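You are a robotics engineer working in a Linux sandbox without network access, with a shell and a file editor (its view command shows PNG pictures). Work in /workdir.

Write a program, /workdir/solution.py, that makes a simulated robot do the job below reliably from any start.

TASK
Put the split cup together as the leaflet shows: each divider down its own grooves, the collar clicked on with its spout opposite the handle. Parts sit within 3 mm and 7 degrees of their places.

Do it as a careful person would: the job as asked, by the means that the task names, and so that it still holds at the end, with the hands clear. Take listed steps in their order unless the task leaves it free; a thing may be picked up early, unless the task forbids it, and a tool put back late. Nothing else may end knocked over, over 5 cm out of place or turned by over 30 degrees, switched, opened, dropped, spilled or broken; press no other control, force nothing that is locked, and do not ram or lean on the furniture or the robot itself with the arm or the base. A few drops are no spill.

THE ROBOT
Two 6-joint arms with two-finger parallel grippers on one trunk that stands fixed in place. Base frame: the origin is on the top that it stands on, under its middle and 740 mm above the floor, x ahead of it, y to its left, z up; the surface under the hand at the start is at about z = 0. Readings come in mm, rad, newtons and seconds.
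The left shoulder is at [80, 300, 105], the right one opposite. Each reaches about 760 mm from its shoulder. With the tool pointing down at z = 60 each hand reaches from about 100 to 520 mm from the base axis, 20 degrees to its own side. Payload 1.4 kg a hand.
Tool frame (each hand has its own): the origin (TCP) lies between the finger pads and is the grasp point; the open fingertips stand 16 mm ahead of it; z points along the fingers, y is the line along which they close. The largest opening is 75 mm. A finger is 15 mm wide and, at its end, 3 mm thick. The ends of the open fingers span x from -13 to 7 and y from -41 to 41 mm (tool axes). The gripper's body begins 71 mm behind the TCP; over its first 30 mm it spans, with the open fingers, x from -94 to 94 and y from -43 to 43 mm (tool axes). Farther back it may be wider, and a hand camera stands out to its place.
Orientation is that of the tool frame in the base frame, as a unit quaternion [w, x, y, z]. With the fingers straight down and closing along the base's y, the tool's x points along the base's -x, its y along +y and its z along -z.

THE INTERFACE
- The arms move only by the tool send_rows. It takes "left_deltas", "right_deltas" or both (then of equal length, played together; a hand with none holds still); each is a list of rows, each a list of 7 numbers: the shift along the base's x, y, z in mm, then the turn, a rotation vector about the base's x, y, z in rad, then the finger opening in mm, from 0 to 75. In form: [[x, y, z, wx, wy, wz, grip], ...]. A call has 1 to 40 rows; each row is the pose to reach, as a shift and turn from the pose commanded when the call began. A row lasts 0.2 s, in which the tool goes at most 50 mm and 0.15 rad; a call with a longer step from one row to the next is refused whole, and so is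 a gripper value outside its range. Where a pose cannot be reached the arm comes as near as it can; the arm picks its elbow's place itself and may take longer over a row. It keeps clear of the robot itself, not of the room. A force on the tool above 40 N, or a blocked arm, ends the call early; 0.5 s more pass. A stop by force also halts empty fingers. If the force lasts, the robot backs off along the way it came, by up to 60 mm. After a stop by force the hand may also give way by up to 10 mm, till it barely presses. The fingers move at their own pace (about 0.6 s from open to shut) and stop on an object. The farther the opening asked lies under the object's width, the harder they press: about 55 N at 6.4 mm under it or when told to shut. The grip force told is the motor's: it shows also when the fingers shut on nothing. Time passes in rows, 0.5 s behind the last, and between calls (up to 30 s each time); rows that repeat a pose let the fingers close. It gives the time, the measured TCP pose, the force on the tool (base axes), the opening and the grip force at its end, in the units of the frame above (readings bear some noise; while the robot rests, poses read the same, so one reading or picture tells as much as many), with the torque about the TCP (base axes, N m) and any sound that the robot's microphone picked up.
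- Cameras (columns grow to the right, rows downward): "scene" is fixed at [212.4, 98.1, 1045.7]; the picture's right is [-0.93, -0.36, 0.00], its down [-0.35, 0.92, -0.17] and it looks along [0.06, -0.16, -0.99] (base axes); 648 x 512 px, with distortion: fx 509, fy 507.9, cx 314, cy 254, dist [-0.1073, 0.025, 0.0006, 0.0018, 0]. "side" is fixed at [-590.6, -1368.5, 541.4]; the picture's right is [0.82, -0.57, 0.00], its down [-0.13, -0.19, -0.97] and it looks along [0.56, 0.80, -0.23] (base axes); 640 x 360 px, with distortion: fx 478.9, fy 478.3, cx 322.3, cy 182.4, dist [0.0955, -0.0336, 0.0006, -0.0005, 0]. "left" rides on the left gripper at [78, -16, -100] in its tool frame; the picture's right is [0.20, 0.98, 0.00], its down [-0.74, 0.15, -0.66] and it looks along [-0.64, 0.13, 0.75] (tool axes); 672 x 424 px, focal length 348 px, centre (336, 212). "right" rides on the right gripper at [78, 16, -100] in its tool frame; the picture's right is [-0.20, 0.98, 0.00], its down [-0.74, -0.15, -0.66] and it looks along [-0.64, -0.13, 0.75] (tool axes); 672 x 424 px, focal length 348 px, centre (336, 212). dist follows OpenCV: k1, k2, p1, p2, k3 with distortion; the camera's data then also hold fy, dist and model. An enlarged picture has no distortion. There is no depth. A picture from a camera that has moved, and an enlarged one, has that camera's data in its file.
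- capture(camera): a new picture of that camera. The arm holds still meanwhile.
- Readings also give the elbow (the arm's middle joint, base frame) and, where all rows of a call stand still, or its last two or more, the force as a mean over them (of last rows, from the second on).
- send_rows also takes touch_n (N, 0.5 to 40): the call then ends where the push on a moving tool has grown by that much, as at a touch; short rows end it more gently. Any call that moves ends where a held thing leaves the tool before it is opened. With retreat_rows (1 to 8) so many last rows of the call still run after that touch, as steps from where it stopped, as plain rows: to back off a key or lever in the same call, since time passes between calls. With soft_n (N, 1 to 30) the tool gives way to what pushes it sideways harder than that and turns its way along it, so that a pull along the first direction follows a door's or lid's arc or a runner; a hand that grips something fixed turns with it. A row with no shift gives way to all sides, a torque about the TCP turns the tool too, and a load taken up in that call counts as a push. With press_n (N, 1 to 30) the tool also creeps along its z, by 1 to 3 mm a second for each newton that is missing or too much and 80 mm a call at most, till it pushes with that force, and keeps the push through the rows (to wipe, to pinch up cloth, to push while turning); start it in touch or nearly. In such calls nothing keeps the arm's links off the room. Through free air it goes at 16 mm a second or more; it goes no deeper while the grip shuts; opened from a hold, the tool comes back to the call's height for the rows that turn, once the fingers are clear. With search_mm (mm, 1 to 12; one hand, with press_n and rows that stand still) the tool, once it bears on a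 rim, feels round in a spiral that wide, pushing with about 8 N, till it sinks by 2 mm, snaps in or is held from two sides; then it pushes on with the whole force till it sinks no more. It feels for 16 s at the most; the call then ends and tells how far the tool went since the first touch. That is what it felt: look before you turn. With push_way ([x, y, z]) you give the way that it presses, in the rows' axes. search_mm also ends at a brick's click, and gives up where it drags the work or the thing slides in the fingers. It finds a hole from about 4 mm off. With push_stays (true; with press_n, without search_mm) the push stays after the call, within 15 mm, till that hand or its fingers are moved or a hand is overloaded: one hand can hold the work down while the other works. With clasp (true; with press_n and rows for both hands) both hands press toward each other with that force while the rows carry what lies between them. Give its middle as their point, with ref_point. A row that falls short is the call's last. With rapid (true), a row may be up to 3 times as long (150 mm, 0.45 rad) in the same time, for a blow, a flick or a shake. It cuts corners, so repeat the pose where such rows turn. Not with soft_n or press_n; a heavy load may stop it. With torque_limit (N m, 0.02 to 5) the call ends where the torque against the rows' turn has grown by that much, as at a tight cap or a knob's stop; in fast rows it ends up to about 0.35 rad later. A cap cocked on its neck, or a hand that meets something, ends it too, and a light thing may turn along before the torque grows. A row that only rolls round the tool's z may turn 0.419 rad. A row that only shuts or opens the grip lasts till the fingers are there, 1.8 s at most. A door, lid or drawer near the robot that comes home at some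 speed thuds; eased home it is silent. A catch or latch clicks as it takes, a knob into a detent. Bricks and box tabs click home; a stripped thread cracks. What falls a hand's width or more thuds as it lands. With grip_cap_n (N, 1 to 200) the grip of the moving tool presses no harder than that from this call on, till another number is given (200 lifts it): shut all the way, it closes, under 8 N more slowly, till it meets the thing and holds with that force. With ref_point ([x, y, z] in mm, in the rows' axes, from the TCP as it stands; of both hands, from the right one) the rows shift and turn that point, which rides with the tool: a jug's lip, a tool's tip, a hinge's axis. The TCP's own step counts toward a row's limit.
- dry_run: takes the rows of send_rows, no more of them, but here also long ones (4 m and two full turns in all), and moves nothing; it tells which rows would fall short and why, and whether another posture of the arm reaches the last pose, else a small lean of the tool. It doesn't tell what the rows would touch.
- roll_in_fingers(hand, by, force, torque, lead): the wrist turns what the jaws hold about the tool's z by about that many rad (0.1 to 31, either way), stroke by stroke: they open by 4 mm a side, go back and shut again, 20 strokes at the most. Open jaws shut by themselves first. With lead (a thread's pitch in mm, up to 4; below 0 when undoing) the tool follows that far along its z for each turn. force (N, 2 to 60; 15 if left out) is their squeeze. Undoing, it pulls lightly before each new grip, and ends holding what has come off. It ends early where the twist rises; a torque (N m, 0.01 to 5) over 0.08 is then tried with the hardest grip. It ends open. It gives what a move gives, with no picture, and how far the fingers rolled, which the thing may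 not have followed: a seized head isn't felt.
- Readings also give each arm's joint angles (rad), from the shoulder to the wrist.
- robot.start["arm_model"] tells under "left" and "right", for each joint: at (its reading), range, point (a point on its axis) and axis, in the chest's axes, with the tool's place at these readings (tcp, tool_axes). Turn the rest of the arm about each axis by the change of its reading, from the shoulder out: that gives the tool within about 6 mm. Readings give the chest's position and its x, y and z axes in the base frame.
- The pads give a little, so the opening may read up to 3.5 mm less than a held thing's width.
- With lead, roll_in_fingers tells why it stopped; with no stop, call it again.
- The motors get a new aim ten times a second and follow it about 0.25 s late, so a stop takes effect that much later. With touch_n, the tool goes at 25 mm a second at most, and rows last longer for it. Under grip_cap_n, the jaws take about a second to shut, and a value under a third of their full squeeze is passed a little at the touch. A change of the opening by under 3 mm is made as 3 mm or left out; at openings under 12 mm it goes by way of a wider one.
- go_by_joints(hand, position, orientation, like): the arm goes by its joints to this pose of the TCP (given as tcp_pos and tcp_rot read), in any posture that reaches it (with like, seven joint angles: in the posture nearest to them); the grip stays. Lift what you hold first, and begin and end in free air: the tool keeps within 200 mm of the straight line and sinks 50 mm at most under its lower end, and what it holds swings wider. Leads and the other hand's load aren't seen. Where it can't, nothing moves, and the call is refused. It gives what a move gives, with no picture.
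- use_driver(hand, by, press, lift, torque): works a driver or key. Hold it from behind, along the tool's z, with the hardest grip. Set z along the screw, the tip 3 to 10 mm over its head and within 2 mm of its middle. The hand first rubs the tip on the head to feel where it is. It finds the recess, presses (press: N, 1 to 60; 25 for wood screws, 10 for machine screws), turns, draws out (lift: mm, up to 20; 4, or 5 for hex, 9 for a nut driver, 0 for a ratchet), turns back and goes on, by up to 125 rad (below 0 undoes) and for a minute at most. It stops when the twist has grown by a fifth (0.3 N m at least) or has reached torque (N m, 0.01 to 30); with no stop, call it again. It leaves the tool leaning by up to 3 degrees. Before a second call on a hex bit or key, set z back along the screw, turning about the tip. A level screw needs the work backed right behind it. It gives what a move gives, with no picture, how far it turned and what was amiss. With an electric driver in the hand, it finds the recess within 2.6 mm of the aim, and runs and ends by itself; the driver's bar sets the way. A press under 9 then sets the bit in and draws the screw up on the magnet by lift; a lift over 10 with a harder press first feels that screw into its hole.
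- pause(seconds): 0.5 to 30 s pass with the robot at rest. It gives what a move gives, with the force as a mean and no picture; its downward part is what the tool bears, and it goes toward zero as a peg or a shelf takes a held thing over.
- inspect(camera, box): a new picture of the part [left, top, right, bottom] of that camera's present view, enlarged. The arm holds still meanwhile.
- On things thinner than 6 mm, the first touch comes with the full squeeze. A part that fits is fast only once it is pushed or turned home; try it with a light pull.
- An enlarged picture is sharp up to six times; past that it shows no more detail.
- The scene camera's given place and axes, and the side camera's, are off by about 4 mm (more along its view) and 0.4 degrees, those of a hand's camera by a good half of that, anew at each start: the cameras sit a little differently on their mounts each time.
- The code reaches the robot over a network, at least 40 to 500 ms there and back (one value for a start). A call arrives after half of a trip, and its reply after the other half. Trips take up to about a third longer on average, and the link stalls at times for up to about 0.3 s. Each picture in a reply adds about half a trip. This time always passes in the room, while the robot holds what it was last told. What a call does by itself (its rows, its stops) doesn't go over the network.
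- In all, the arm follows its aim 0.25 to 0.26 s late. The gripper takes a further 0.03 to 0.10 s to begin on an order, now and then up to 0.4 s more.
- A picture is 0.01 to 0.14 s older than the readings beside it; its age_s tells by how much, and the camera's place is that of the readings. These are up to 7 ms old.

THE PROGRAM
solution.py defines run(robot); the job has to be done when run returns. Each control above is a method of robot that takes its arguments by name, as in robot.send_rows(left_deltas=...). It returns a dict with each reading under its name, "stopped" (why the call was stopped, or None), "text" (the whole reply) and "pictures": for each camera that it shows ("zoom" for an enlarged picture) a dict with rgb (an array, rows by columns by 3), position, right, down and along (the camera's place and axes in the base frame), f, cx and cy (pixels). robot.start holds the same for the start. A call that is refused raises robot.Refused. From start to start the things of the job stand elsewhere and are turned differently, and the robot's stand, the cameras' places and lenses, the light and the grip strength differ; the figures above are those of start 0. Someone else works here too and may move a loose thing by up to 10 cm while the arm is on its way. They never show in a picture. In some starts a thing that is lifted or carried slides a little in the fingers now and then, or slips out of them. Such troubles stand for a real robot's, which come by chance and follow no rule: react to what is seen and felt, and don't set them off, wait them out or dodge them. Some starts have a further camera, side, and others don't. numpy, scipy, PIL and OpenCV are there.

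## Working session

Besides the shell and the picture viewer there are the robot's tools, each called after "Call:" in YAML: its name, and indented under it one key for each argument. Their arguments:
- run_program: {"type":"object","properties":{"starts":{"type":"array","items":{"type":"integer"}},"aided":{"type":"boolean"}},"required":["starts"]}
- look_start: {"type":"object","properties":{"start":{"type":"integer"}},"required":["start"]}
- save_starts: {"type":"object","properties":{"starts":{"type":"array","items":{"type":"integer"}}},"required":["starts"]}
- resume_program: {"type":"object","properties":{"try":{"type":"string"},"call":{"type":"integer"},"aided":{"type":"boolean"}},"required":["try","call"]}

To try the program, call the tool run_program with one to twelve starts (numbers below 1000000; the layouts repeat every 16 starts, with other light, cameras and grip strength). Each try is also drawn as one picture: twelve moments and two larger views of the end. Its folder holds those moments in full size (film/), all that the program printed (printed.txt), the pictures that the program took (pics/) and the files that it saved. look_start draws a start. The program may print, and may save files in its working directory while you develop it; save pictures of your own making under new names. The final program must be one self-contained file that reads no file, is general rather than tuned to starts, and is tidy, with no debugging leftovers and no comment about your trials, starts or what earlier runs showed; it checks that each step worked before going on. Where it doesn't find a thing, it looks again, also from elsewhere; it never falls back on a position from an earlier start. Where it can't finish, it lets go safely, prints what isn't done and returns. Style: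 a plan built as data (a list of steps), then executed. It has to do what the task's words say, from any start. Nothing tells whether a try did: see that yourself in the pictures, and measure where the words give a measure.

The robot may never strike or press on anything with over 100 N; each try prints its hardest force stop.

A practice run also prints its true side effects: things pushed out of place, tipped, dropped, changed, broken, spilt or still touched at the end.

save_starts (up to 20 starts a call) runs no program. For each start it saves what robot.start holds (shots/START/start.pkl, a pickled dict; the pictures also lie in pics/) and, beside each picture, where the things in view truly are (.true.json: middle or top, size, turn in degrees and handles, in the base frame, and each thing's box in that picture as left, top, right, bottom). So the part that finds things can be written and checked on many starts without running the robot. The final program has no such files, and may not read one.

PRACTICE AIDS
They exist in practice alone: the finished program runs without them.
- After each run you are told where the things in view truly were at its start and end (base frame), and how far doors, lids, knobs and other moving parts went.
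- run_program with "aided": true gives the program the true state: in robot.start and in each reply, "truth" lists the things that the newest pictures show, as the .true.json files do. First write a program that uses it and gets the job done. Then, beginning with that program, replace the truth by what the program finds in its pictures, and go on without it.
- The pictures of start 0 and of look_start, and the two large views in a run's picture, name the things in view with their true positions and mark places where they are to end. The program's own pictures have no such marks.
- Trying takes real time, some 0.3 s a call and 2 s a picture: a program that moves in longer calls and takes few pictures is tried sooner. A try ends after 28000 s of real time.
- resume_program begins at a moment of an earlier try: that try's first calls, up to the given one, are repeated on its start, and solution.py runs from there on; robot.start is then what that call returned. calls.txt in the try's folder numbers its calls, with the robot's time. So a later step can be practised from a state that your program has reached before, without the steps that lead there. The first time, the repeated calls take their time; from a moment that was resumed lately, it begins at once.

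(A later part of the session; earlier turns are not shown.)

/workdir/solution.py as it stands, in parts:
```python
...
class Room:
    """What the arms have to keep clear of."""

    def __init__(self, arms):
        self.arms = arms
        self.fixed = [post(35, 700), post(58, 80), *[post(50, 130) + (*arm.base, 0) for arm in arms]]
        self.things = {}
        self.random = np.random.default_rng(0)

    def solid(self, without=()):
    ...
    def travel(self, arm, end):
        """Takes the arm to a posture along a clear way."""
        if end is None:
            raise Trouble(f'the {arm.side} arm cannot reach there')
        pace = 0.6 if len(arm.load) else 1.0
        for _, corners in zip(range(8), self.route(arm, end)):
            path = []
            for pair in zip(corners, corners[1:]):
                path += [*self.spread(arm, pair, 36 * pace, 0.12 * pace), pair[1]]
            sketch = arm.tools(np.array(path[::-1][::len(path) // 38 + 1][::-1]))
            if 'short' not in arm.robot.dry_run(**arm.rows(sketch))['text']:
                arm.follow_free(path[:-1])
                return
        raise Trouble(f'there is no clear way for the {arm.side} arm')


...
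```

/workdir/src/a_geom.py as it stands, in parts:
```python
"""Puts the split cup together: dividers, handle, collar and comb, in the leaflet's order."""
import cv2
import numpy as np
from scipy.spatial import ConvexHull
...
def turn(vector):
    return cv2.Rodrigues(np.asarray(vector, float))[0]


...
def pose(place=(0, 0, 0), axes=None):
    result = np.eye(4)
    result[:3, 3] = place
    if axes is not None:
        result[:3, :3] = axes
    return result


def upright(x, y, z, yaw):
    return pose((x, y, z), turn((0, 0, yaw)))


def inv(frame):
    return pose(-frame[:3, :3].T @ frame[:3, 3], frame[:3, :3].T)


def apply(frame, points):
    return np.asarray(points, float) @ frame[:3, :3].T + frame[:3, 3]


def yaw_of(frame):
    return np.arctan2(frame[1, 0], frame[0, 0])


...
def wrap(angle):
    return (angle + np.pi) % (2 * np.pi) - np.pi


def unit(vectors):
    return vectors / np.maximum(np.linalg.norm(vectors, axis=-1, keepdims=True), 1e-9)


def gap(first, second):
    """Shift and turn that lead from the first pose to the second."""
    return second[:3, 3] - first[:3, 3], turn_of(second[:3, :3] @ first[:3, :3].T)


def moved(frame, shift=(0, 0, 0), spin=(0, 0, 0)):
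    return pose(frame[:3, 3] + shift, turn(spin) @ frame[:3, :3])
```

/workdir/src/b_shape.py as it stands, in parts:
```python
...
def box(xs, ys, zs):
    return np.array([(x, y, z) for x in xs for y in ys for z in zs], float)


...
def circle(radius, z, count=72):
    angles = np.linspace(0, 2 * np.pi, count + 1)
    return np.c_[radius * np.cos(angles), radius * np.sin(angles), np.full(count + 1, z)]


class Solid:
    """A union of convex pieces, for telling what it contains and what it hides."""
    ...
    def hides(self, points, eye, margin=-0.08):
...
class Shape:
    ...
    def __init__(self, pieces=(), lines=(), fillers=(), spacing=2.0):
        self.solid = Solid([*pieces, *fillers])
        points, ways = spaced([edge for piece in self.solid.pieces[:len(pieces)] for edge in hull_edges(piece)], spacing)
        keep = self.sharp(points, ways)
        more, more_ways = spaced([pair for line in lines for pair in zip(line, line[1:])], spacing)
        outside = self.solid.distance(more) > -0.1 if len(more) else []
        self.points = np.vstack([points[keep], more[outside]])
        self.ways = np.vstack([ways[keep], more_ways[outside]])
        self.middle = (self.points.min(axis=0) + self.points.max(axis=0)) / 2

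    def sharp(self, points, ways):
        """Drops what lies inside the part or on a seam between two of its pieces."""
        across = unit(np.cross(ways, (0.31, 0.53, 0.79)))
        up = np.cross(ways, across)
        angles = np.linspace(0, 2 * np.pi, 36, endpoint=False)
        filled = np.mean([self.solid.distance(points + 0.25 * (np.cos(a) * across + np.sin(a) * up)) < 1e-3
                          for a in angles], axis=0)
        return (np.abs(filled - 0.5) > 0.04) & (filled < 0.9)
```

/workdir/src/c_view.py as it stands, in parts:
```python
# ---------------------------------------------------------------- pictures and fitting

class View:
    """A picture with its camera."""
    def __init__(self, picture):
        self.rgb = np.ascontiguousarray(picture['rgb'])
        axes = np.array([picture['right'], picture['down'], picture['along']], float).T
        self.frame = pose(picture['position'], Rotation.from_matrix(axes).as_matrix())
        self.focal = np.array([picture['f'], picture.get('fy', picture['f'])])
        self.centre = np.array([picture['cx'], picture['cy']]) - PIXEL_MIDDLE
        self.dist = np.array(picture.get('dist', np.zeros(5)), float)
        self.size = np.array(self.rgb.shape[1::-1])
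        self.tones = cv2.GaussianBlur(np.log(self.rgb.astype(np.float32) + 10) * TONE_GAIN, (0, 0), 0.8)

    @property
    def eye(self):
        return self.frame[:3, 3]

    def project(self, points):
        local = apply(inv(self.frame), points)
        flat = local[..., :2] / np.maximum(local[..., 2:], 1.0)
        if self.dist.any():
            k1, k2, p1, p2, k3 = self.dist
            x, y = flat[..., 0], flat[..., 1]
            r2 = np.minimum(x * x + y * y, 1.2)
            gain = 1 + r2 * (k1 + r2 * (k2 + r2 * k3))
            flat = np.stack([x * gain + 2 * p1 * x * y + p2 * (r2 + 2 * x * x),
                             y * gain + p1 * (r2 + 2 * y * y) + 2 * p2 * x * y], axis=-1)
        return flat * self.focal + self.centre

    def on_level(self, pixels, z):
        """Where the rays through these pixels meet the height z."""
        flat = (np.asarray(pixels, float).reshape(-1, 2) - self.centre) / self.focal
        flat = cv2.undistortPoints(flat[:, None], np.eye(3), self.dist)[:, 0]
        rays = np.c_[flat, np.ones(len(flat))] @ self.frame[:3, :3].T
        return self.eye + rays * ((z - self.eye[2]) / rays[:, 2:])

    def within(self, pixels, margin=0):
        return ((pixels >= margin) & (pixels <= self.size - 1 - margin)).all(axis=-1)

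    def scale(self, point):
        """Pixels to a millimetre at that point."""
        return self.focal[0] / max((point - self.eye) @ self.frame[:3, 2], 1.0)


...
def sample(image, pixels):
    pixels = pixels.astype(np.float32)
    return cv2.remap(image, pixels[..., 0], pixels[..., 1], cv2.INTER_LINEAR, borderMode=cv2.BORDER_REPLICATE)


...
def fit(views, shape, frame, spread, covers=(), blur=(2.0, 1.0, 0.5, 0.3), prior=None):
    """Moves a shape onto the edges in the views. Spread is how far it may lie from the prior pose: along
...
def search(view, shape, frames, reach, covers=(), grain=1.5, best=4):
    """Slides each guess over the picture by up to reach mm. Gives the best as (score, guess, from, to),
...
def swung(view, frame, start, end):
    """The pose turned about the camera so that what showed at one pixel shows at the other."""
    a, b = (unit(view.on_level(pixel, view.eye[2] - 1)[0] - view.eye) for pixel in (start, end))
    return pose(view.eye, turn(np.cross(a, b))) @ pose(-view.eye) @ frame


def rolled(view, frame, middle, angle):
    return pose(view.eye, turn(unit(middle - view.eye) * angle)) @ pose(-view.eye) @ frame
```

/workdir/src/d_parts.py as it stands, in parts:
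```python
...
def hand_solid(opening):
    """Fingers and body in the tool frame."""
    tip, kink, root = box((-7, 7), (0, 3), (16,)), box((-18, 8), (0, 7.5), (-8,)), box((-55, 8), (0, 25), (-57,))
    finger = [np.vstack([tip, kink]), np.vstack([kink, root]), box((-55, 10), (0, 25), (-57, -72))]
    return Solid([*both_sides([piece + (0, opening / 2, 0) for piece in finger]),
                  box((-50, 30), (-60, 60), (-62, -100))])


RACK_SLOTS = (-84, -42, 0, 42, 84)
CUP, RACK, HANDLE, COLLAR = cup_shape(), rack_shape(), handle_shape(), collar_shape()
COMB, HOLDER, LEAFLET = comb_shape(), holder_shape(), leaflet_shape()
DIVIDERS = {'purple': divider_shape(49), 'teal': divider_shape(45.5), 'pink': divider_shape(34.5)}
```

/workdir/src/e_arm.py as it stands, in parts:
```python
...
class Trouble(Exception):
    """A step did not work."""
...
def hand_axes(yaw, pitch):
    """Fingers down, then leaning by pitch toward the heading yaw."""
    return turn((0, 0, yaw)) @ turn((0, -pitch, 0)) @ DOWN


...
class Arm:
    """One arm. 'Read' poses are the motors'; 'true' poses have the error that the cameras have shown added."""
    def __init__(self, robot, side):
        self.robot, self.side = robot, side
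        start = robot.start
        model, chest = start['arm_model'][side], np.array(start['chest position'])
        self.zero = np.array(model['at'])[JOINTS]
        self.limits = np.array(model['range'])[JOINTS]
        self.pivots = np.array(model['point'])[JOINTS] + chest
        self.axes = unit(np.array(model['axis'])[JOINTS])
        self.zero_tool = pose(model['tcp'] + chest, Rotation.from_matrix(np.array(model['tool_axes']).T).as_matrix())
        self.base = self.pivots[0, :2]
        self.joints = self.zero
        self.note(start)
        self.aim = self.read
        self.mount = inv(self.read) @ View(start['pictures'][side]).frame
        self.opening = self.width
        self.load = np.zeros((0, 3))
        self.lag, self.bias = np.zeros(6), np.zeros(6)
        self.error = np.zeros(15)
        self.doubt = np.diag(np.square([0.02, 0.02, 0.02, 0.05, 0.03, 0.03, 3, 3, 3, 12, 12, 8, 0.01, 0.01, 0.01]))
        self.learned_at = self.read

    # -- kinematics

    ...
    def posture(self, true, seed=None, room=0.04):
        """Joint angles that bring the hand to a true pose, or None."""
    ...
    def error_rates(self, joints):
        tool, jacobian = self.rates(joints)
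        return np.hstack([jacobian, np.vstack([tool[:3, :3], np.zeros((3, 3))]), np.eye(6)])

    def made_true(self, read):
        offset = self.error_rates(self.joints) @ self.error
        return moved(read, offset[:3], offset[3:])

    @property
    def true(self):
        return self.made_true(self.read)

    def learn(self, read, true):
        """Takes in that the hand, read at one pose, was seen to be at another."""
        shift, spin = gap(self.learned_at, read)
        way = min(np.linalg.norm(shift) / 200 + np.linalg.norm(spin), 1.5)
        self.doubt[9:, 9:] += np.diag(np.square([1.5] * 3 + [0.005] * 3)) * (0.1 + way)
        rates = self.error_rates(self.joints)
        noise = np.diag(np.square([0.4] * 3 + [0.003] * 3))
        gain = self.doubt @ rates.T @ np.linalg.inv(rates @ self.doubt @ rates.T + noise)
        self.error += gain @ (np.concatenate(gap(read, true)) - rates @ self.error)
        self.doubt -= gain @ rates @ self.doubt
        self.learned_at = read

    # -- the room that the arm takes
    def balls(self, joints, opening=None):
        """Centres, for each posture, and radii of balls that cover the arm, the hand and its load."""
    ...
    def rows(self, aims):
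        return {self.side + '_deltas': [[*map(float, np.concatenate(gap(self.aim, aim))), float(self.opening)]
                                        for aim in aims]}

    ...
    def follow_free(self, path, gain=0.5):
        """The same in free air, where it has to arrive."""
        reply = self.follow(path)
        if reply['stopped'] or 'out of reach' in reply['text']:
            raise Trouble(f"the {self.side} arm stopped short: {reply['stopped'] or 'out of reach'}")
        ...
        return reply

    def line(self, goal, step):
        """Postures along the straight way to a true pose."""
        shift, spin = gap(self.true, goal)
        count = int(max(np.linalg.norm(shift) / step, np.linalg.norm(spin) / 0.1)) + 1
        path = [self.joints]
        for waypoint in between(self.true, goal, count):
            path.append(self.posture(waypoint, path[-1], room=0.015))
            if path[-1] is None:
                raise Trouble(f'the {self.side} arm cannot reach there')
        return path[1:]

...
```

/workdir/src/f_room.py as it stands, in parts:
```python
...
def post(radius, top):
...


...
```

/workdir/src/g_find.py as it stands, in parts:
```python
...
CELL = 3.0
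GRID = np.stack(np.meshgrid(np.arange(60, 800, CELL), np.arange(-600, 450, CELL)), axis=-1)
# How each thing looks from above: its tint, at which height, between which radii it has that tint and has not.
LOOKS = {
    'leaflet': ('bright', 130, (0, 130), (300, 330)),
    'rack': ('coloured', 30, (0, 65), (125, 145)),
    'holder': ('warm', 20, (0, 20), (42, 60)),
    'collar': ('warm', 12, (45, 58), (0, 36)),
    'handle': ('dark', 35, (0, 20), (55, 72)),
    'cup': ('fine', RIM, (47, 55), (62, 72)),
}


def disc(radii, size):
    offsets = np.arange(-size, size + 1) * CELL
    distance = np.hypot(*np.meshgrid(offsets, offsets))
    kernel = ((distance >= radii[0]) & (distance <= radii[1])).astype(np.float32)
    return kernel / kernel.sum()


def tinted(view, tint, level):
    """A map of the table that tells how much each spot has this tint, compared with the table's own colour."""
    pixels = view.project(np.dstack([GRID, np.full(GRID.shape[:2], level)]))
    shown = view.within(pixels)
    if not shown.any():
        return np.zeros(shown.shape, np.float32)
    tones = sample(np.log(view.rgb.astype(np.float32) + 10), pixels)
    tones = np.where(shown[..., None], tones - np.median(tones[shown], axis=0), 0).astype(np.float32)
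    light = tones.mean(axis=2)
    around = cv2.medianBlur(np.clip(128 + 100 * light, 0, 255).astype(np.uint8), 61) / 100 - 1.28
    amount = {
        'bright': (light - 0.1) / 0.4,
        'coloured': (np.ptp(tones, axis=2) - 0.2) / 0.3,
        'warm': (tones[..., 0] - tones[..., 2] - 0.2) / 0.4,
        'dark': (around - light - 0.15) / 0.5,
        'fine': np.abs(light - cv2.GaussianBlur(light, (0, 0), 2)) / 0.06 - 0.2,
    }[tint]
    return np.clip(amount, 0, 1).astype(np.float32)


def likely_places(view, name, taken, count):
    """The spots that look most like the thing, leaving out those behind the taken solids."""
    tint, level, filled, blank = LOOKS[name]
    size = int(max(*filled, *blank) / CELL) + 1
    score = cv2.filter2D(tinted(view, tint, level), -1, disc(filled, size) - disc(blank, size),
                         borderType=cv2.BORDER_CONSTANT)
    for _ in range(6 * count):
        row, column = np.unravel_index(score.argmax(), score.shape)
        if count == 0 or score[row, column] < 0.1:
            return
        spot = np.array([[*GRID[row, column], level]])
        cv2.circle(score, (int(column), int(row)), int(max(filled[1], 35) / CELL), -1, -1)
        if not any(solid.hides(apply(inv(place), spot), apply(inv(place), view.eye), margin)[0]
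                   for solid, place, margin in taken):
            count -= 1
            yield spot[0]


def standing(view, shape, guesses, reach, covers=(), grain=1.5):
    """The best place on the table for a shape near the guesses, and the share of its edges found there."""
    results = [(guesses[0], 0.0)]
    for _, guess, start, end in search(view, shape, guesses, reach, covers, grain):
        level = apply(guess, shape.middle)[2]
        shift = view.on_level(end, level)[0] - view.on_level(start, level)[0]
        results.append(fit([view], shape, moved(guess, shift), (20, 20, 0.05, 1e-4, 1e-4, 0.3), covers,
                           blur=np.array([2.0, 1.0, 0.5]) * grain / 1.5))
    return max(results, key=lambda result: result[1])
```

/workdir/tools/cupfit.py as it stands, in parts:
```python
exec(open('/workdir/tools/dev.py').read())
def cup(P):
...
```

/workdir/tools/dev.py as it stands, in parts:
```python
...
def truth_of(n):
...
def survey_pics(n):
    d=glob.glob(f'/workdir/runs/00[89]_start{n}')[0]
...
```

View /workdir/v/a.png

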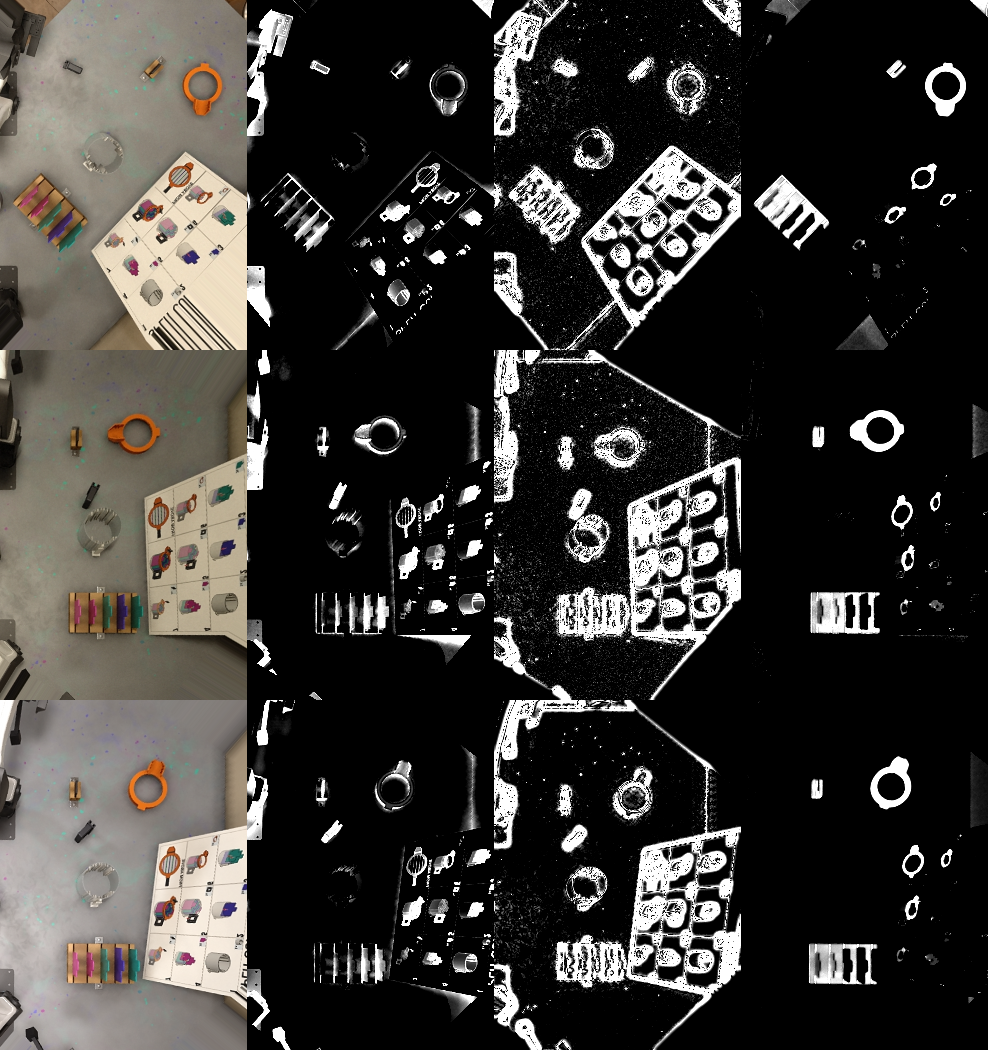

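```bash
cd /workdir; python3 - <<'EOF'
s=open('src/g_find.py').read()
a=s.index("def likely_places");b=s.index("def standing")
s=s[:a]+'''def likely_places(view, name, hidden, count):
    """The spots that look most like the thing, leaving out those that something known accounts for."""
    tint, level, filled, blanks = LOOKS[name]
    kernel = disc(filled) - np.mean([disc(blank) for blank in blanks], axis=0)
    score = cv2.filter2D(tinted(view, tint, level), -1, kernel)
    spots = []
    while len(spots) < count and score.max() > 0.1:
        row, column = np.unravel_index(score.argmax(), score.shape)
        cv2.circle(score, (int(column), int(row)), int(max(0.7 * filled[1], 35) / CELL), -1, -1)
        spot = np.array([*GRID[row, column], level])
        if not hidden(spot, view.eye):
            spots.append(spot)
    return spots


'''+s[b:]
a=s.index("LOOKS = {");b=s.index("def tinted")
s=s[:a]+'''LOOKS = {
    'leaflet': ('bright', 130, (0, 130), [(300, 330)]),
    'collar': ('warm', 12, (45, 58), [(0, 36), (75, 90)]),
    'rack': ('coloured', 30, (0, 65), [(125, 145)]),
    'holder': ('warm', 20, (0, 20), [(42, 60)]),
    'cup': ('fine', 60, (44, 60), [(0, 25), (72, 84)]),
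    'handle': ('dark', 35, (0, 18), [(50, 68)]),
}


def disc(radii):
    offsets = np.arange(-110, 111) * CELL
    distance = np.hypot(*np.meshgrid(offsets, offsets))
    kernel = ((distance >= radii[0]) & (distance <= radii[1])).astype(np.float32)
    return kernel / kernel.sum()


'''+s[b:]
open('src/g_find.py','w').write(s)
EOF
cat > /tmp/t.py <<'EOF'
exec(open('/workdir/tools/dev.py').read())
SH=dict(leaflet=LEAFLET,collar=COLLAR,rack=RACK,holder=HOLDER,cup=CUP,handle=HANDLE)
SZ=dict(leaflet=0,collar=105,rack=140,holder=60,cup=100,handle=65)
def zoom(v,Z,p,r):
    z=max(Z,key=lambda z:min(*z.project(p),*(z.size-z.project(p))))
    return z
for n in range(16,32):
    v,Z=survey_pics(n);T=truth_of(n);T['holder']=T['comb']
    ds=[T[k] for k in T if 'divider' in k];T['rack']=upright(*np.mean([d[:2,3] for d in ds],0),0,yaw_of(ds[0]))
    o=[];found=[post(75,300)+(60,300,0),post(75,300)+(60,-300,0),post(70,1000)]
    for name in LOOKS:
        so=Solid(found)
        c=likely_places(v,name,lambda p,e:so.hides(p[None],e,5)[0],3);d=[np.linalg.norm(x[:2]-T[name][:2,3]) for x in c]
        res=[];t0=time.time()
        for p in c:
            z=v if name=='leaflet' else zoom(v,Z,p,SZ[name]);sh=SH[name]
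            g=[upright(*p[:2],0,a) for a in np.radians(np.arange(0,360,8))]
            res.append(standing(z,sh,g,90 if name=='leaflet' else 25,grain=6 if name=='leaflet' else 2))
        P,s=max(res,key=lambda r:r[1]);found.append(apply(P,sh.points))
        e=np.degrees(wrap(yaw_of(P)-yaw_of(T[name])))
        o.append(f"{name[:3]} {np.argmin(d)} {np.array([r[1] for r in res])} {np.linalg.norm(P[:2,3]-T[name][:2,3]):.0f}/{e:.0f}|")
    print(n,' '.join(o).replace('0.','.'))
EOF
time python3 /tmp/t.py
```

```text
16 lea 1 [.88 .88 .75] 1/-1| col 0 [.83 .44 .49] 4/-0| rac 0 [.71 .66 .53] 1/180| hol 0 [.8  .48 .43] 4/-180| cup 1 [.37 .72 .42] 3/-0| han 0 [.84 .64 .57] 3/1|
17 lea 0 [.88 .88 .88] 19/-0| col 0 [.86 .43 .47] 17/-1| rac 0 [.75 .57 .56] 19/180| hol 1 [.48 .82 .48] 15/-180| cup 1 [.39 .83 .49] 16/-0| han 2 [.63 .53 .76] 201/79|
18 lea 0 [.88 .88 .88] 2/0| col 0 [.83 .44 .41] 1/-0| rac 0 [.74 .63 .54] 1/-180| hol 0 [.78 .78 .37] 2/-180| cup 2 [.3  .24 .34] 273/-20| han 0 [.81 .82 .5 ] 0/-2|
19 lea 0 [.9  .79 .9 ] 2/-0| col 0 [.86 .43 .47] 5/0| rac 0 [.71 .7  .54] 1/-0| hol 1 [.82 .82 .61] 4/-180| cup 1 [.35 .75 .38] 3/0| han 0 [.84 .55 .54] 3/1|
20 lea 0 [.87 .87 .87] 18/0| col 0 [.84 .47 .49] 16/0| rac 0 [.67 .58 .52] 15/0| hol 1 [.8  .8  .48] 15/1| cup 2 [.39 .49 .77] 14/0| han 1 [.68 .86 .65] 14/1|
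21 lea 0 [.9 .9 .9] 9/-0| col 0 [.76 .38 .41] 5/-0| rac 0 [.7  .61 .7 ] 9/180| hol 0 [.78 .78 .48] 5/-179| cup 1 [.34 .74 .39] 7/-0| han 0 [.82 .47 .5 ] 6/-0|
22 lea 0 [.87 .87 .87] 12/-0| col 0 [.88 .43 .45] 11/-0| rac 0 [.74 .55 .55] 11/180| hol 0 [.81 .81 .46] 14/-0| cup 1 [.39 .75 .42] 11/-1| han 0 [.8  .65 .62] 13/0|
23 lea 0 [.9 .9 .9] 15/-0| col 0 [.81 .38 .42] 16/1| rac 0 [.71 .52 .56] 12/-180| hol 0 [.79 .46 .38] 15/1| cup 1 [.29 .78 .34] 12/0| han 1 [.45 .86 .58] 14/-1|
24 lea 1 [.88 .88 .88] 6/-0| col 0 [.87 .46 .47] 5/-1| rac 0 [.78 .78 .28] 7/-0| hol 1 [.88 .88 .57] 5/180| cup 1 [.36 .8  .39] 5/0| han 1 [.86 .85 .61] 5/1|
25 lea 0 [.89 .89 .89] 8/0| col 0 [.85 .46 .46] 8/-0| rac 0 [.81 .77 .62] 8/-0| hol 0 [.82 .82 .38] 9/-1| cup 0 [.73 .38 .43] 9/-0| han 0 [.75 .42 .46] 10/1|
26 lea 0 [.9 .9 .9] 8/-1| col 0 [.77 .47 .45] 15/0| rac 0 [.73 .58 .74] 7/180| hol 0 [.78 .77 .52] 12/-180| cup 1 [.41 .77 .4 ] 10/-0| han 0 [.84 .61 .54] 10/-1|
27 lea 0 [.89 .89 .89] 7/0| col 0 [.82 .4  .42] 5/1| rac 0 [.7  .53 .55] 6/-180| hol 0 [.81 .38 .51] 3/0| cup 2 [.31 .26 .76] 5/-0| han 0 [.81 .65 .7 ] 5/0|Traceback (most recent call last):
  File "/tmp/t.py", line 19, in <module>
    P,s=max(res,key=lambda r:r[1]);found.append(apply(P,sh.points))
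        ~~~^^^^^^^^^^^^^^^^^^^^^^^
ValueError: max() iterable argument is empty

real	1m0.772s
user	1m33.163s
sys	0m0.943s
```

```bash
cd /workdir; python3 - <<'EOF'
s=open('src/g_find.py').read()
a=s.index("def tinted");b=s.index("def standing")
s=s[:a]+'''def free_pixels(view, pieces):
    """A mask of the picture without what these convex pieces cover."""
    free = np.ones(view.rgb.shape[:2], np.uint8)
    for piece in pieces:
        ahead = piece[(piece - view.eye) @ view.frame[:3, 2] > 30]
        if len(ahead) > 2:
            cv2.fillConvexPoly(free, cv2.convexHull(view.project(ahead).astype(np.int32)), 0)
    return cv2.erode(free, np.ones((9, 9), np.uint8)).astype(np.float32)


def tinted(view, pixels, shown, tint):
    """How much each spot has this tint, compared with the table's own colour."""
    tones = sample(np.log(view.rgb.astype(np.float32) + 10), pixels)
    tones = np.where(shown[..., None], tones - np.median(tones[shown], axis=0), 0).astype(np.float32)
    light = tones.mean(axis=2)
    around = cv2.medianBlur(np.clip(128 + 100 * light, 0, 255).astype(np.uint8), 61) / 100 - 1.28
    amount = {
        'bright': (light - 0.1) / 0.4,
        'coloured': (np.ptp(tones, axis=2) - 0.2) / 0.3,
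        'warm': (tones[..., 0] - tones[..., 2] - 0.2) / 0.4,
        'dark': (around - light - 0.1) / 0.4,
        'fine': np.abs(light - cv2.GaussianBlur(light, (0, 0), 2)) / 0.06 - 0.2,
    }[tint]
    return np.clip(amount, 0, 1).astype(np.float32) * shown


def likely_places(view, name, known, count):
    """The spots that look most like the thing, leaving out what the known pieces account for."""
    tint, level, filled, blanks = LOOKS[name]
    pixels = view.project(np.dstack([GRID, np.full(GRID.shape[:2], level)]))
    shown = view.within(pixels) & (sample(free_pixels(view, known), pixels) > 0.5)
    if not shown.any():
        return []
    amount = tinted(view, pixels, shown, tint)
    score = mean_over(amount, filled)
    for blank in blanks:
        score -= mean_over(amount, blank) / (mean_over(shown, blank) + 0.05) / len(blanks)
    spots = []
    while len(spots) < count and score.max() > 0.1:
        row, column = np.unravel_index(score.argmax(), score.shape)
        cv2.circle(score, (int(column), int(row)), int(max(0.7 * filled[1], 40) / CELL), -1, -1)
        spots.append(np.array([*GRID[row, column], level]))
    return spots


'''+s[b:]
a=s.index("def disc");b=s.index("def free_pixels")
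s=s[:a]+'''def mean_over(image, radii):
    offsets = np.arange(-110, 111) * CELL
    distance = np.hypot(*np.meshgrid(offsets, offsets))
    kernel = ((distance >= radii[0]) & (distance <= radii[1])).astype(np.float32)
    return cv2.filter2D(image.astype(np.float32), -1, kernel / kernel.sum(), borderType=cv2.BORDER_CONSTANT)


'''+s[b:]
s=s.replace("""    'cup': ('fine', 60, (44, 60), [(0, 25), (72, 84)]),
    'handle': ('dark', 35, (0, 18), [(50, 68)]),
""","""    'handle': ('dark', 35, (0, 18), [(50, 68)]),
    'cup': ('fine', 60, (44, 60), [(0, 25), (72, 84)]),
""")
open('src/g_find.py','w').write(s)
EOF
cat >> tools/dev.py <<'EOF'
class Fake:
    def __init__(s,n): s.start=pickle.load(open(f'/workdir/shots/{n%16}/start.pkl','rb'))
def parked0(arm,heading,reach=190,z=215):
    return arm.posture(pose((*(arm.base+reach*np.array([np.cos(heading),np.sin(heading)])),z),hand_axes(heading,np.radians(25))))
EOF
cat > /tmp/t.py <<'EOF'
exec(open('/workdir/tools/dev.py').read())
SH=dict(leaflet=LEAFLET,collar=COLLAR,rack=RACK,holder=HOLDER,cup=CUP,handle=HANDLE)
SZ=dict(leaflet=0,collar=105,rack=140,holder=60,cup=100,handle=65)
def zoom(v,Z,p,r):
    z=max(Z,key=lambda z:min(*z.project(p),*(z.size-z.project(p))))
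    return z
BALL=unit(np.vstack([box((-1,0,1),(-1,0,1),(-1,0,1))]))
for n in range(16,32):
    v,Z=survey_pics(n);T=truth_of(n);T['holder']=T['comb']
    ds=[T[k] for k in T if 'divider' in k];T['rack']=upright(*np.mean([d[:2,3] for d in ds],0),0,yaw_of(ds[0]))
    o=[];found=[post(50,130)+(60,300,0),post(50,130)+(60,-300,0),post(58,80),post(35,700)]
    for side,h in (('left',45),('right',-75)):
        a=Arm(Fake(n),side);c,r=a.balls(parked0(a,np.radians(h)));found+=[x+BALL*(y+8) for x,y in zip(c[0],r)]
    for name in LOOKS:
        c=likely_places(v,name,found,3);d=[np.linalg.norm(x[:2]-T[name][:2,3]) for x in c]
        res=[];t0=time.time()
        for p in c:
            z=v if name=='leaflet' else zoom(v,Z,p,SZ[name]);sh=SH[name]
            g=[upright(*p[:2],0,a) for a in np.radians(np.arange(0,360,8))]
            res.append(standing(z,sh,g,90 if name=='leaflet' else 25,grain=6 if name=='leaflet' else 2))
        P,s=max(res,key=lambda r:r[1]);found.append(apply(P,np.vstack([sh.points,box((-50,50),(-100,100),(116,))]) if name=='rack' else sh.points))
        e=np.degrees(wrap(yaw_of(P)-yaw_of(T[name])))
        o.append(f"{name[:3]} {np.argmin(d)} {np.array([r[1] for r in res])} {np.linalg.norm(P[:2,3]-T[name][:2,3]):.0f}/{e:.0f}|")
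    print(n,' '.join(o).replace('0.','.'))
EOF
time python3 /tmp/t.py
```

```text
16 lea 0 [.88 .88 .88] 1/-1| col 0 [.83 .44 .49] 4/-0| rac 0 [.71 .66 .53] 1/180| hol 0 [.8  .58 .8 ] 4/-180| han 0 [.84 .64 .35] 3/1| cup 0 [.72 .33 .32] 3/-0|
17 lea 0 [.88 .88 .88] 19/-0| col 0 [.86 .43 .47] 17/-1| rac 0 [.75 .57 .56] 19/180| hol 1 [.48 .82 .44] 15/-180| han 1 [.55 .89 .43] 15/0| cup 0 [.83 .35 .24] 16/-0|
18 lea 0 [.88 .88 .88] 1/0| col 0 [.83 .44 .41] 1/-0| rac 0 [.74 .63 .54] 1/-180| hol 0 [.78 .78 .4 ] 2/-180| han 0 [.81 .37 .57] 0/-2| cup 0 [.79 .19 .2 ] 2/-0|
19 lea 0 [.9 .9 .9] 2/-0| col 0 [.86 .43 .47] 5/0| rac 0 [.71 .7  .54] 1/-0| hol 0 [.82 .61 .82] 4/-180| han 0 [.84 .56 .45] 3/1| cup 0 [.75 .33 .27] 3/0|
20 lea 0 [.87 .87 .87] 18/0| col 0 [.84 .47 .49] 16/0| rac 0 [.67 .58 .54] 15/0| hol 0 [.8  .8  .39] 15/1| han 0 [.86 .68 .38] 14/1| cup 0 [.77 .48 .36] 14/0|
21 lea 0 [.9 .9 .9] 9/-0| col 0 [.76 .38 .41] 5/-0| rac 0 [.7  .61 .7 ] 9/180| hol 0 [.78 .79 .47] 5/1| han 0 [.82 .33 .37] 6/-0| cup 0 [.74 .24 .19] 7/-0|
22 lea 1 [.87 .87 .87] 12/-0| col 0 [.88 .43 .45] 11/-0| rac 0 [.74 .55 .55] 11/180| hol 0 [.81 .81 .54] 14/-0| han 0 [.8  .47 .47] 13/0| cup 0 [.75 .17 .33] 11/-1|
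23 lea 0 [.9 .9 .9] 15/-0| col 0 [.81 .38 .42] 16/1| rac 0 [.71 .52 .56] 12/-180| hol 1 [.79 .79 .35] 15/1| han 1 [.5  .86 .41] 14/-1| cup 0 [.78 .23 .4 ] 12/0|
24 lea 0 [.88 .88 .88] 6/-0| col 0 [.87 .46 .47] 5/-1| rac 0 [.78 .78 .53] 7/-0| hol 1 [.88 .88 .57] 5/180| han 0 [.86 .39 .63] 5/1| cup 0 [.8  .32 .34] 5/0|
25 lea 0 [.89 .89 .89] 8/0| col 0 [.85 .46 .46] 8/-0| rac 0 [.81 .77 .62] 8/-0| hol 0 [.82 .82 .38] 9/179| han 0 [.75 .32 .37] 10/1| cup 0 [.73 .21 .37] 9/-0|
26 lea 0 [.9 .9 .9] 8/-1| col 0 [.77 .47 .45] 15/0| rac 0 [.73 .58 .74] 7/180| hol 0 [.78 .77 .52] 12/-180| han 0 [.84 .64 .48] 10/-1| cup 0 [.77 .21 .29] 10/-0|
27 lea 0 [.89 .89 .89] 7/0| col 0 [.82 .4  .42] 5/1| rac 0 [.7  .53 .55] 6/-180| hol 0 [.81 .51 .31] 3/0| han 0 [.81 .59 .54] 5/0| cup 0 [.76 .12 .34] 5/-0|
28 lea 0 [.88 .88 .88] 7/0| col 0 [.83 .45 .49] 7/-0| rac 0 [.75 .59 .63] 6/180| hol 0 [.79 .5  .79] 7/1| han 0 [.8  .4  .43] 7/-1| cup 0 [.79 .25 .27] 6/-0|
29 lea 0 [.9 .9 .9] 7/-0| col 0 [.85 .53 .51] 4/-1| rac 0 [.76 .59 .58] 8/180| hol 0 [.81 .47 .79] 5/-180| han 0 [.8  .57 .62] 6/-0| cup 0 [.81 .29 .29] 5/-0|
30 lea 0 [.9 .9 .9] 2/-0| col 0 [.81 .4  .42] 1/-0| rac 0 [.73 .63 .59] 2/-0| hol 0 [.8  .46 .8 ] 1/-180| han 0 [.86 .42 .27] 1/-1| cup 0 [.77 .3  .29] 2/-0|
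31 lea 0 [.9 .9 .9] 3/-1| col 0 [.82 .42 .43] 2/-1| rac 0 [.79 .79 .61] 4/-1| hol 0 [.86 .52 .87] 4/-1| han 0 [.78 .43 .49] 3/-2| cup 0 [.71 .24 .29] 1/-1|
real	1m30.526s
user	2m17.762s
sys	0m0.650s
```

```bash
cd /workdir
python3 - <<'EOF'
s=open('src/b_shape.py').read()
s=s.replace('''        self.points = np.vstack([points[keep], more[outside]])
        self.ways = np.vstack([ways[keep], more_ways[outside]])
        self.middle = (self.points.min(axis=0) + self.points.max(axis=0)) / 2
''','''        self.points = np.vstack([points[keep], more[outside]])
        self.ways = np.vstack([ways[keep], more_ways[outside]])
        self.middle = (self.points.min(axis=0) + self.points.max(axis=0)) / 2
        self.bulk = self.points[ConvexHull(self.points).vertices]

    def joined(self, others):
        """This shape with others, given with their poses in its frame."""
        whole = copy.copy(self)
        whole.solid = Solid(self.solid.pieces + [apply(at, piece) for shape, at in others for piece in shape.solid.pieces])
        whole.points = np.vstack([self.points, *[apply(at, shape.points) for shape, at in others]])
        whole.ways = np.vstack([self.ways, *[shape.ways @ at[:3, :3].T for shape, at in others]])
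        return whole
''')
open('src/b_shape.py','w').write(s)
s=open('src/a_geom.py').read()
s=s.replace("import cv2\n","import copy\nimport itertools\nfrom collections import namedtuple\n\nimport cv2\n")
s+='''def flattened(frame):
    return upright(*frame[:2, 3], 0, yaw_of(frame))


def heading(angle):
    return np.array([np.cos(angle), np.sin(angle)])


'''
open('src/a_geom.py','w').write(s)
s=open('src/c_view.py').read()
s=s.rstrip('\n')+'''


def sighted(view, shape, guesses, reach, spread, covers=()):
    """The best pose in space for a shape near the guesses, and the share of its edges found there."""
    results = [fit([view], shape, swung(view, guess, start, end), spread, covers)
               for _, guess, start, end in search(view, shape, guesses, reach, covers, best=3)]
    return max([(guesses[0], 0.0), *results], key=lambda result: result[1])


'''
open('src/c_view.py','w').write(s)
s=open('src/e_arm.py').read()
s=s.replace("        self.mount = inv(self.read) @ View(start['pictures'][side]).frame\n","        self.camera = View(start['pictures'][side])\n        self.mount = inv(self.read) @ self.camera.frame\n")
s=s.replace("        self.learned_at = self.read\n\n    # -- kinematics","        self.learned_at = None\n\n    # -- kinematics")
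s=s.replace('''    def made_true(self, read):
        offset = self.error_rates(self.joints) @ self.error
        return moved(read, offset[:3], offset[3:])

    @property
    def true(self):
        return self.made_true(self.read)

    def learn(self, read, true):
        """Takes in that the hand, read at one pose, was seen to be at another."""
        shift, spin = gap(self.learned_at, read)
        way = min(np.linalg.norm(shift) / 200 + np.linalg.norm(spin), 1.5)
        self.doubt[9:, 9:] += np.diag(np.square([1.5] * 3 + [0.005] * 3)) * (0.1 + way)
        rates = self.error_rates(self.joints)
        noise = np.diag(np.square([0.4] * 3 + [0.003] * 3))
        gain = self.doubt @ rates.T @ np.linalg.inv(rates @ self.doubt @ rates.T + noise)
        self.error += gain @ (np.concatenate(gap(read, true)) - rates @ self.error)
        self.doubt -= gain @ rates @ self.doubt
        self.learned_at = read
''','''    @property
    def frame(self):
        """The true pose of the hand."""
        offset = self.error_rates(self.joints) @ self.error
        return moved(self.read, offset[:3], offset[3:])

    def way_since_learning(self):
        if self.learned_at is None:
            return 1.5
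        shift, spin = gap(self.learned_at, self.read)
        return min(np.linalg.norm(shift) / 200 + np.linalg.norm(spin), 1.5)

    def learn(self, true):
        """Takes in that the hand was seen to be at this pose."""
        self.doubt[9:, 9:] += np.diag(np.square([2.5] * 3 + [0.008] * 3)) * (0.3 + self.way_since_learning())
        rates = self.error_rates(self.joints)
        noise = np.diag(np.square([0.1] * 3 + [0.0005] * 3))
        gain = self.doubt @ rates.T @ np.linalg.inv(rates @ self.doubt @ rates.T + noise)
        self.error += gain @ (np.concatenate(gap(self.read, true)) - rates @ self.error)
        self.doubt -= gain @ rates @ self.doubt
        self.learned_at = self.read
''')
s=s.replace("self.true","self.frame")
open('src/e_arm.py','w').write(s)
EOF
cat > src/f_room.py <<'EOF'
# ---------------------------------------------------------------- keeping clear

ARM_GAP = 20.0


def post(radius, top):
    return np.vstack([circle(radius, z, 12)[:-1] for z in (-50, top)])


class Thing:
    """A thing that stands on the table or rides with a carrier: another thing or a hand."""

    def __init__(self, name, shape):
        self.name, self.shape = name, shape
        self.carrier = self.offset = None

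    @property
    def frame(self):
        return self.offset if self.carrier is None else self.carrier.frame @ self.offset

    def put(self, frame, carrier=None):
        self.carrier, self.offset = carrier, frame if carrier is None else inv(carrier.frame) @ frame

    def rests_on(self, other):
        return self.carrier is other or isinstance(self.carrier, Thing) and self.carrier.rests_on(other)


class Room:
    """What the arms have to keep clear of."""

    def __init__(self, arms, things):
        self.arms, self.things = arms, things
        self.fixed = [post(35, 700), post(58, 80), *[post(50, 130) + (*arm.base, 0) for arm in arms]]
        self.random = np.random.default_rng(0)

    def partner(self, arm):
        return self.arms[arm is self.arms[0]]

    def pieces(self, without=()):
        return self.fixed + [apply(thing.frame, thing.shape.bulk) for thing in self.things.values()
                             if thing.offset is not None and thing.carrier not in self.arms and thing not in without]

    @staticmethod
    def clearance(centres, radii, solid):
        """How far each ball is from the table and the solid."""
        distance = np.minimum(solid.distance(centres.reshape(-1, 3)).reshape(centres.shape[:2]), centres[..., 2])
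        distance[:, 0] = np.inf
        return distance - radii

    def from_partner(self, arm, centres, radii, postures=None):
        """How far each ball is from the other arm, as it stands or in the given postures."""
        partner = self.partner(arm)
        others, sizes = partner.balls(partner.joints if postures is None else postures)
        apart = np.linalg.norm(centres[:, :, None, None] - others, axis=-1) - sizes
        return apart.min(axis=(2, 3)) - radii - ARM_GAP

    @staticmethod
    def spread(arm, corners, pace=1.0):
        """Postures from corner to corner, one for each row."""
        path = []
        for a, b in zip(corners, corners[1:]):
            tools = arm.tools(np.linspace(a, b, 9))
            shift = np.linalg.norm(np.diff(tools[:, :3, 3], axis=0), axis=1).max() * 8
            angle = max(np.linalg.norm(gap(*pair)[1]) for pair in zip(tools, tools[1:])) * 8
            path += [*np.linspace(a, b, int(max(shift / 36, angle / 0.12) / pace) + 2)[1:], b]
        return path[:-1]

    def routes(self, arm, end):
        """Corners of clear ways to a posture: straight, or by way of one or two others."""
        solid, start = Solid(self.pieces()), arm.joints

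        def free_room(path):
            centres, radii = arm.balls(path)
            return centres, np.minimum(self.clearance(centres, radii, solid), self.from_partner(arm, centres, radii))

        ends, at_ends = free_room(np.array([start, end]))

        def clear(path, margin):
            centres, room = free_room(path)
            near_ends = at_ends - 2 + 0.2 * np.linalg.norm(centres[:, None] - ends, axis=-1)
            return (room >= np.minimum(near_ends.min(axis=1), margin)).all()

        for margin, count, size in ((28, 0, 0), (28, 1, 0.12), (28, 2, 0.12), (28, 1, 0.3), (28, 2, 0.25),
                                    (15, 1, 0.15), (15, 2, 0.2), (15, 2, 0.4), (15, 3, 0.4)):
            shares = np.sort(self.random.uniform(-0.1, 1.1, (150 if count else 1, count, 1)).clip(0, 1), axis=1)
            noise = self.random.normal(0, size, (*shares.shape[:2], 6)) * (1, 1, 1, 1, 0.4, 0.3)
            vias = np.clip(start + shares * (end - start) + noise, arm.limits[:, 0] + 0.05, arm.limits[:, 1] - 0.05)
            ways = [np.array([start, *via, end]) for via in vias]
            for corners in sorted(ways, key=lambda way: np.linalg.norm(np.diff(way, axis=0), axis=1).sum()):
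                path = np.vstack([np.linspace(a, b, int(np.abs(b - a).max() / 0.025) + 2) for a, b in zip(corners, corners[1:])])
                if clear(path[3::7], margin) and clear(path, margin):
                    yield corners

    def travel(self, arm, end):
        """Takes the arm to a posture along a clear way."""
        if end is None:
            raise Trouble(f'the {arm.side} arm cannot reach there')
        for corners in itertools.islice(self.routes(arm, end), 10):
            path = self.spread(arm, corners, 0.6 if len(arm.load) else 1.0)
            sketch = arm.tools(np.array(path[::-1][::len(path) // 38 + 1][::-1]))
            if 'short' not in arm.robot.dry_run(**arm.rows(sketch))['text']:
                arm.follow_free(path)
                return
        raise Trouble(f'there is no clear way for the {arm.side} arm')


EOF
sed -i 's/clear(path\[3::7\], margin)/clear(path[::7], margin)/' src/f_room.py
cat >> src/g_find.py <<'EOF'


HUES = {'pink': 325, 'teal': 170, 'purple': 255}


def colour_at(view, points):
    """Which of the dividers' colours shows at these points, or None."""
    seen = sample(view.rgb, view.project(points)[None]).astype(np.float32)
    hue, saturation, _ = cv2.cvtColor(seen / 255, cv2.COLOR_RGB2HSV)[0].T
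    votes = {name: np.mean((np.abs(hue - wanted) < 30) & (saturation > 0.25)) for name, wanted in HUES.items()}
    best = max(votes, key=votes.get)
    return best if votes[best] > 0.08 else None


EOF
cat > src/h_bench.py <<'EOF'
# ---------------------------------------------------------------- the bench: where things are, and looking at them

SHAPES = {'leaflet': LEAFLET, 'collar': COLLAR, 'rack': RACK, 'holder': HOLDER, 'handle': HANDLE, 'cup': CUP,
          'comb': COMB, 'purple divider': DIVIDERS['purple'],
          **{f'{which} {colour} divider': DIVIDERS[colour] for colour in ('teal', 'pink') for which in ('first', 'second')}}
BALL = unit(box((-1, 0, 1), (-1, 0, 1), (-1, 0, 1)))
FREE = (10, 10, 10, 0.06, 0.06, 0.06)
ON_TABLE = (10, 10, 0.01, 1e-4, 1e-4, 0.06)


class Lost(Trouble):
    """A thing is not where it was thought to be."""


class Bench:
    def __init__(self, robot):
        self.robot = robot
        self.arms = [Arm(robot, side) for side in ('left', 'right')]
        self.things = {name: Thing(name, shape) for name, shape in SHAPES.items()}
        self.room = Room(self.arms, self.things)
        self.scene = View(robot.start['pictures']['scene'])

    def whole(self, thing):
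        """The shape of a thing with all that rests on it."""
        return thing.shape.joined([(other.shape, inv(thing.frame) @ other.frame)
                                   for other in self.things.values() if other.rests_on(thing)])

    def covers(self, thing):
        """What may hide a thing: the hands and the other things."""
        return [(hand_solid(arm.width), arm.frame, 2.0) for arm in self.arms] + [
            (other.shape.solid, other.frame, 1.0) for other in self.things.values()
            if other.offset is not None and other is not thing and not other.rests_on(thing)]

    # -- pictures

    def lens(self, arm):
        """The geometry of a hand's camera as it stands now, or of the scene camera."""
        if arm is None:
            return self.scene
        view = copy.copy(arm.camera)
        view.frame = arm.frame @ arm.mount
        return view

    def picture(self, arm, points=None, margin=0.0):
        """A new picture from a hand or the scene camera, enlarged to the points with a margin in mm."""
        lens, camera = self.lens(arm), arm.side if arm else 'scene'
        if points is None:
            view = View(self.robot.capture(camera=camera)['pictures'][camera])
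        else:
            pixels, pad = lens.project(points), margin * lens.scale(points.mean(axis=0))
            low = np.clip(pixels.min(axis=0) - pad, 0, lens.size - 60)
            high = np.clip(pixels.max(axis=0) + pad, low + 40, lens.size)
            view = View(self.robot.inspect(camera=camera, box=[int(n) for n in (*low, *high)])['pictures']['zoom'])
        view.frame = lens.frame
        return view

    # -- finding

    def find(self, name, view, arm=None):
        """Seeks a thing all over a picture of the table. Tells whether it was found."""
        thing = self.things[name]
        if thing.offset is None or thing.carrier is not None:
            thing.put(np.eye(4))
        shape, riders = self.whole(thing), [other for other in self.things.values() if other.rests_on(thing)]
        known = self.room.pieces([thing, *riders])
        for other in self.arms:
            centres, radii = other.balls(other.joints)
            known += [centre + BALL * (radius + 8) for centre, radius in zip(centres[0], radii) if other is not arm]
        best, best_share = None, 0.0
        for spot in likely_places(view, name, known, 4):
            guesses = [upright(*spot[:2], 0, yaw) for yaw in np.radians(np.arange(0, 360, 8))]
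            if name == 'leaflet':
                frame, share = standing(view, shape, guesses, 90, grain=6)
            else:
                close = self.picture(arm, np.vstack([apply(guess, shape.bulk) for guess in guesses[::3]]), 25)
                frame, share = standing(close, shape, guesses, 25, grain=2)
            if share > best_share:
                best, best_share = frame, share
            if share > SURE_SHARE:
                break
        thing.offset = best if best_share > LEAST_SHARE else None
        return thing.offset is not None

    def read_rack(self, arm=None):
        """Tells the dividers in the rack by their colours and takes each one's place."""
        rack = self.things['rack']
        view = self.picture(arm, apply(rack.frame, box((-60, 60), (-100, 100), (0, 116))), 5)
        for thing in self.things.values():
            if thing.carrier is rack:
                thing.carrier = thing.offset = None
        for slot in RACK_SLOTS:
            frame = rack.frame @ pose((0, slot, 8))
            colour = colour_at(view, apply(frame, box(range(-12, 13, 4), range(-4, 5), range(88, 108, 4))))
            waiting = [thing for thing in self.things.values() if thing.offset is None and thing.shape is DIVIDERS.get(colour)]
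            if waiting:
                leans = [frame @ pose(axes=turn((lean, 0, 0))) for lean in (-0.035, 0.035)]
                fits = [fit([view], waiting[0].shape, lean, (0.3, 0.3, 0.02, 0.003, 0.003, 0.001), self.covers(waiting[0]))
                        for lean in leans]
                waiting[0].put(max(fits, key=lambda result: result[1])[0], rack)

    def park(self, arm, bearing=None):
        bearing = PARKING[arm.side] if bearing is None else bearing
        end = arm.posture(parked(arm, bearing))
        if np.abs(end - arm.joints).max() > 0.1:
            self.room.travel(arm, end)

    def draw_back(self):
        """Pulls both hands straight back and up from where they start, and swings them aside."""
        for arm in self.arms:
            ahead = np.arctan2(*(arm.read[:2, 3] - arm.base)[::-1])
            corners = [arm.joints, *[arm.posture(parked(arm, bearing)) for bearing in (ahead, PARKING[arm.side])]]
            arm.follow_free(self.room.spread(arm, corners))

    def survey(self, names):
        """Finds things from above; what is hidden there is sought with the arms elsewhere, then with the hands' cameras."""
        missing = list(names)
        for side, bearing, own_camera in LOOKOUTS:
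            arm = self.arms[side]
            self.park(self.room.partner(arm))
            self.park(arm, bearing)
            eye = arm if own_camera else None
            view = self.picture(eye)
            missing = [name for name in missing if not self.find(name, view, eye)]
            if 'rack' in names and 'rack' not in missing:
                self.read_rack(eye)
                names = missing
            if not set(missing) - {'leaflet'}:
                return
        raise Trouble('nowhere to be seen: ' + ', '.join(missing))

    # -- measuring with a hand's camera

    def take_bearings(self, arm, thing, view):
        """Finds a standing thing in a hand's picture. If the hand has moved since its last look, that tells
        where the hand truly is; if not, where the thing has got to."""
        shape, covers, frame = self.whole(thing), self.covers(thing), thing.frame
        if arm.way_since_learning() < 0.005:
            seen, share = standing(view, shape, [moved(frame, spin=(0, 0, yaw)) for yaw in (0, -0.07, 0.07)], 15, covers, 1)
            if share > LEAST_SHARE_NEAR:
                thing.put(seen, thing.carrier)
                return
        else:
            rolls = [rolled(view, frame, apply(frame, shape.middle), roll) for roll in (0, -0.05, 0.05, -0.1, 0.1)]
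            seen, share = sighted(view, shape, rolls, 35, FREE, covers)
            if share > LEAST_SHARE_NEAR:
                arm.learn(frame @ inv(seen) @ arm.frame)
                view.frame = arm.frame @ arm.mount
                return
        raise Lost(f'the {thing.name} is not where it was')

    def look_at(self, arm, thing):
        view = self.picture(arm, apply(thing.frame, self.whole(thing).points), 30)
        self.take_bearings(arm, thing, view)
        return view


def parked(arm, bearing):
    return pose((*arm.base + 190 * heading(bearing), 215), hand_axes(bearing, np.radians(25)))


PARKING = {'left': np.radians(45), 'right': np.radians(-75)}
# Which arm goes to which bearing for a look, and whether its own camera or the scene camera takes it.
LOOKOUTS = [(1, None, False), (1, 0.9, False), (1, 0.5, True), (1, -0.4, True), (0, -0.7, True), (1, None, False)]
SURE_SHARE, LEAST_SHARE, LEAST_SHARE_NEAR = 0.72, 0.6, 0.5


EOF
```

```text
(no output)
```

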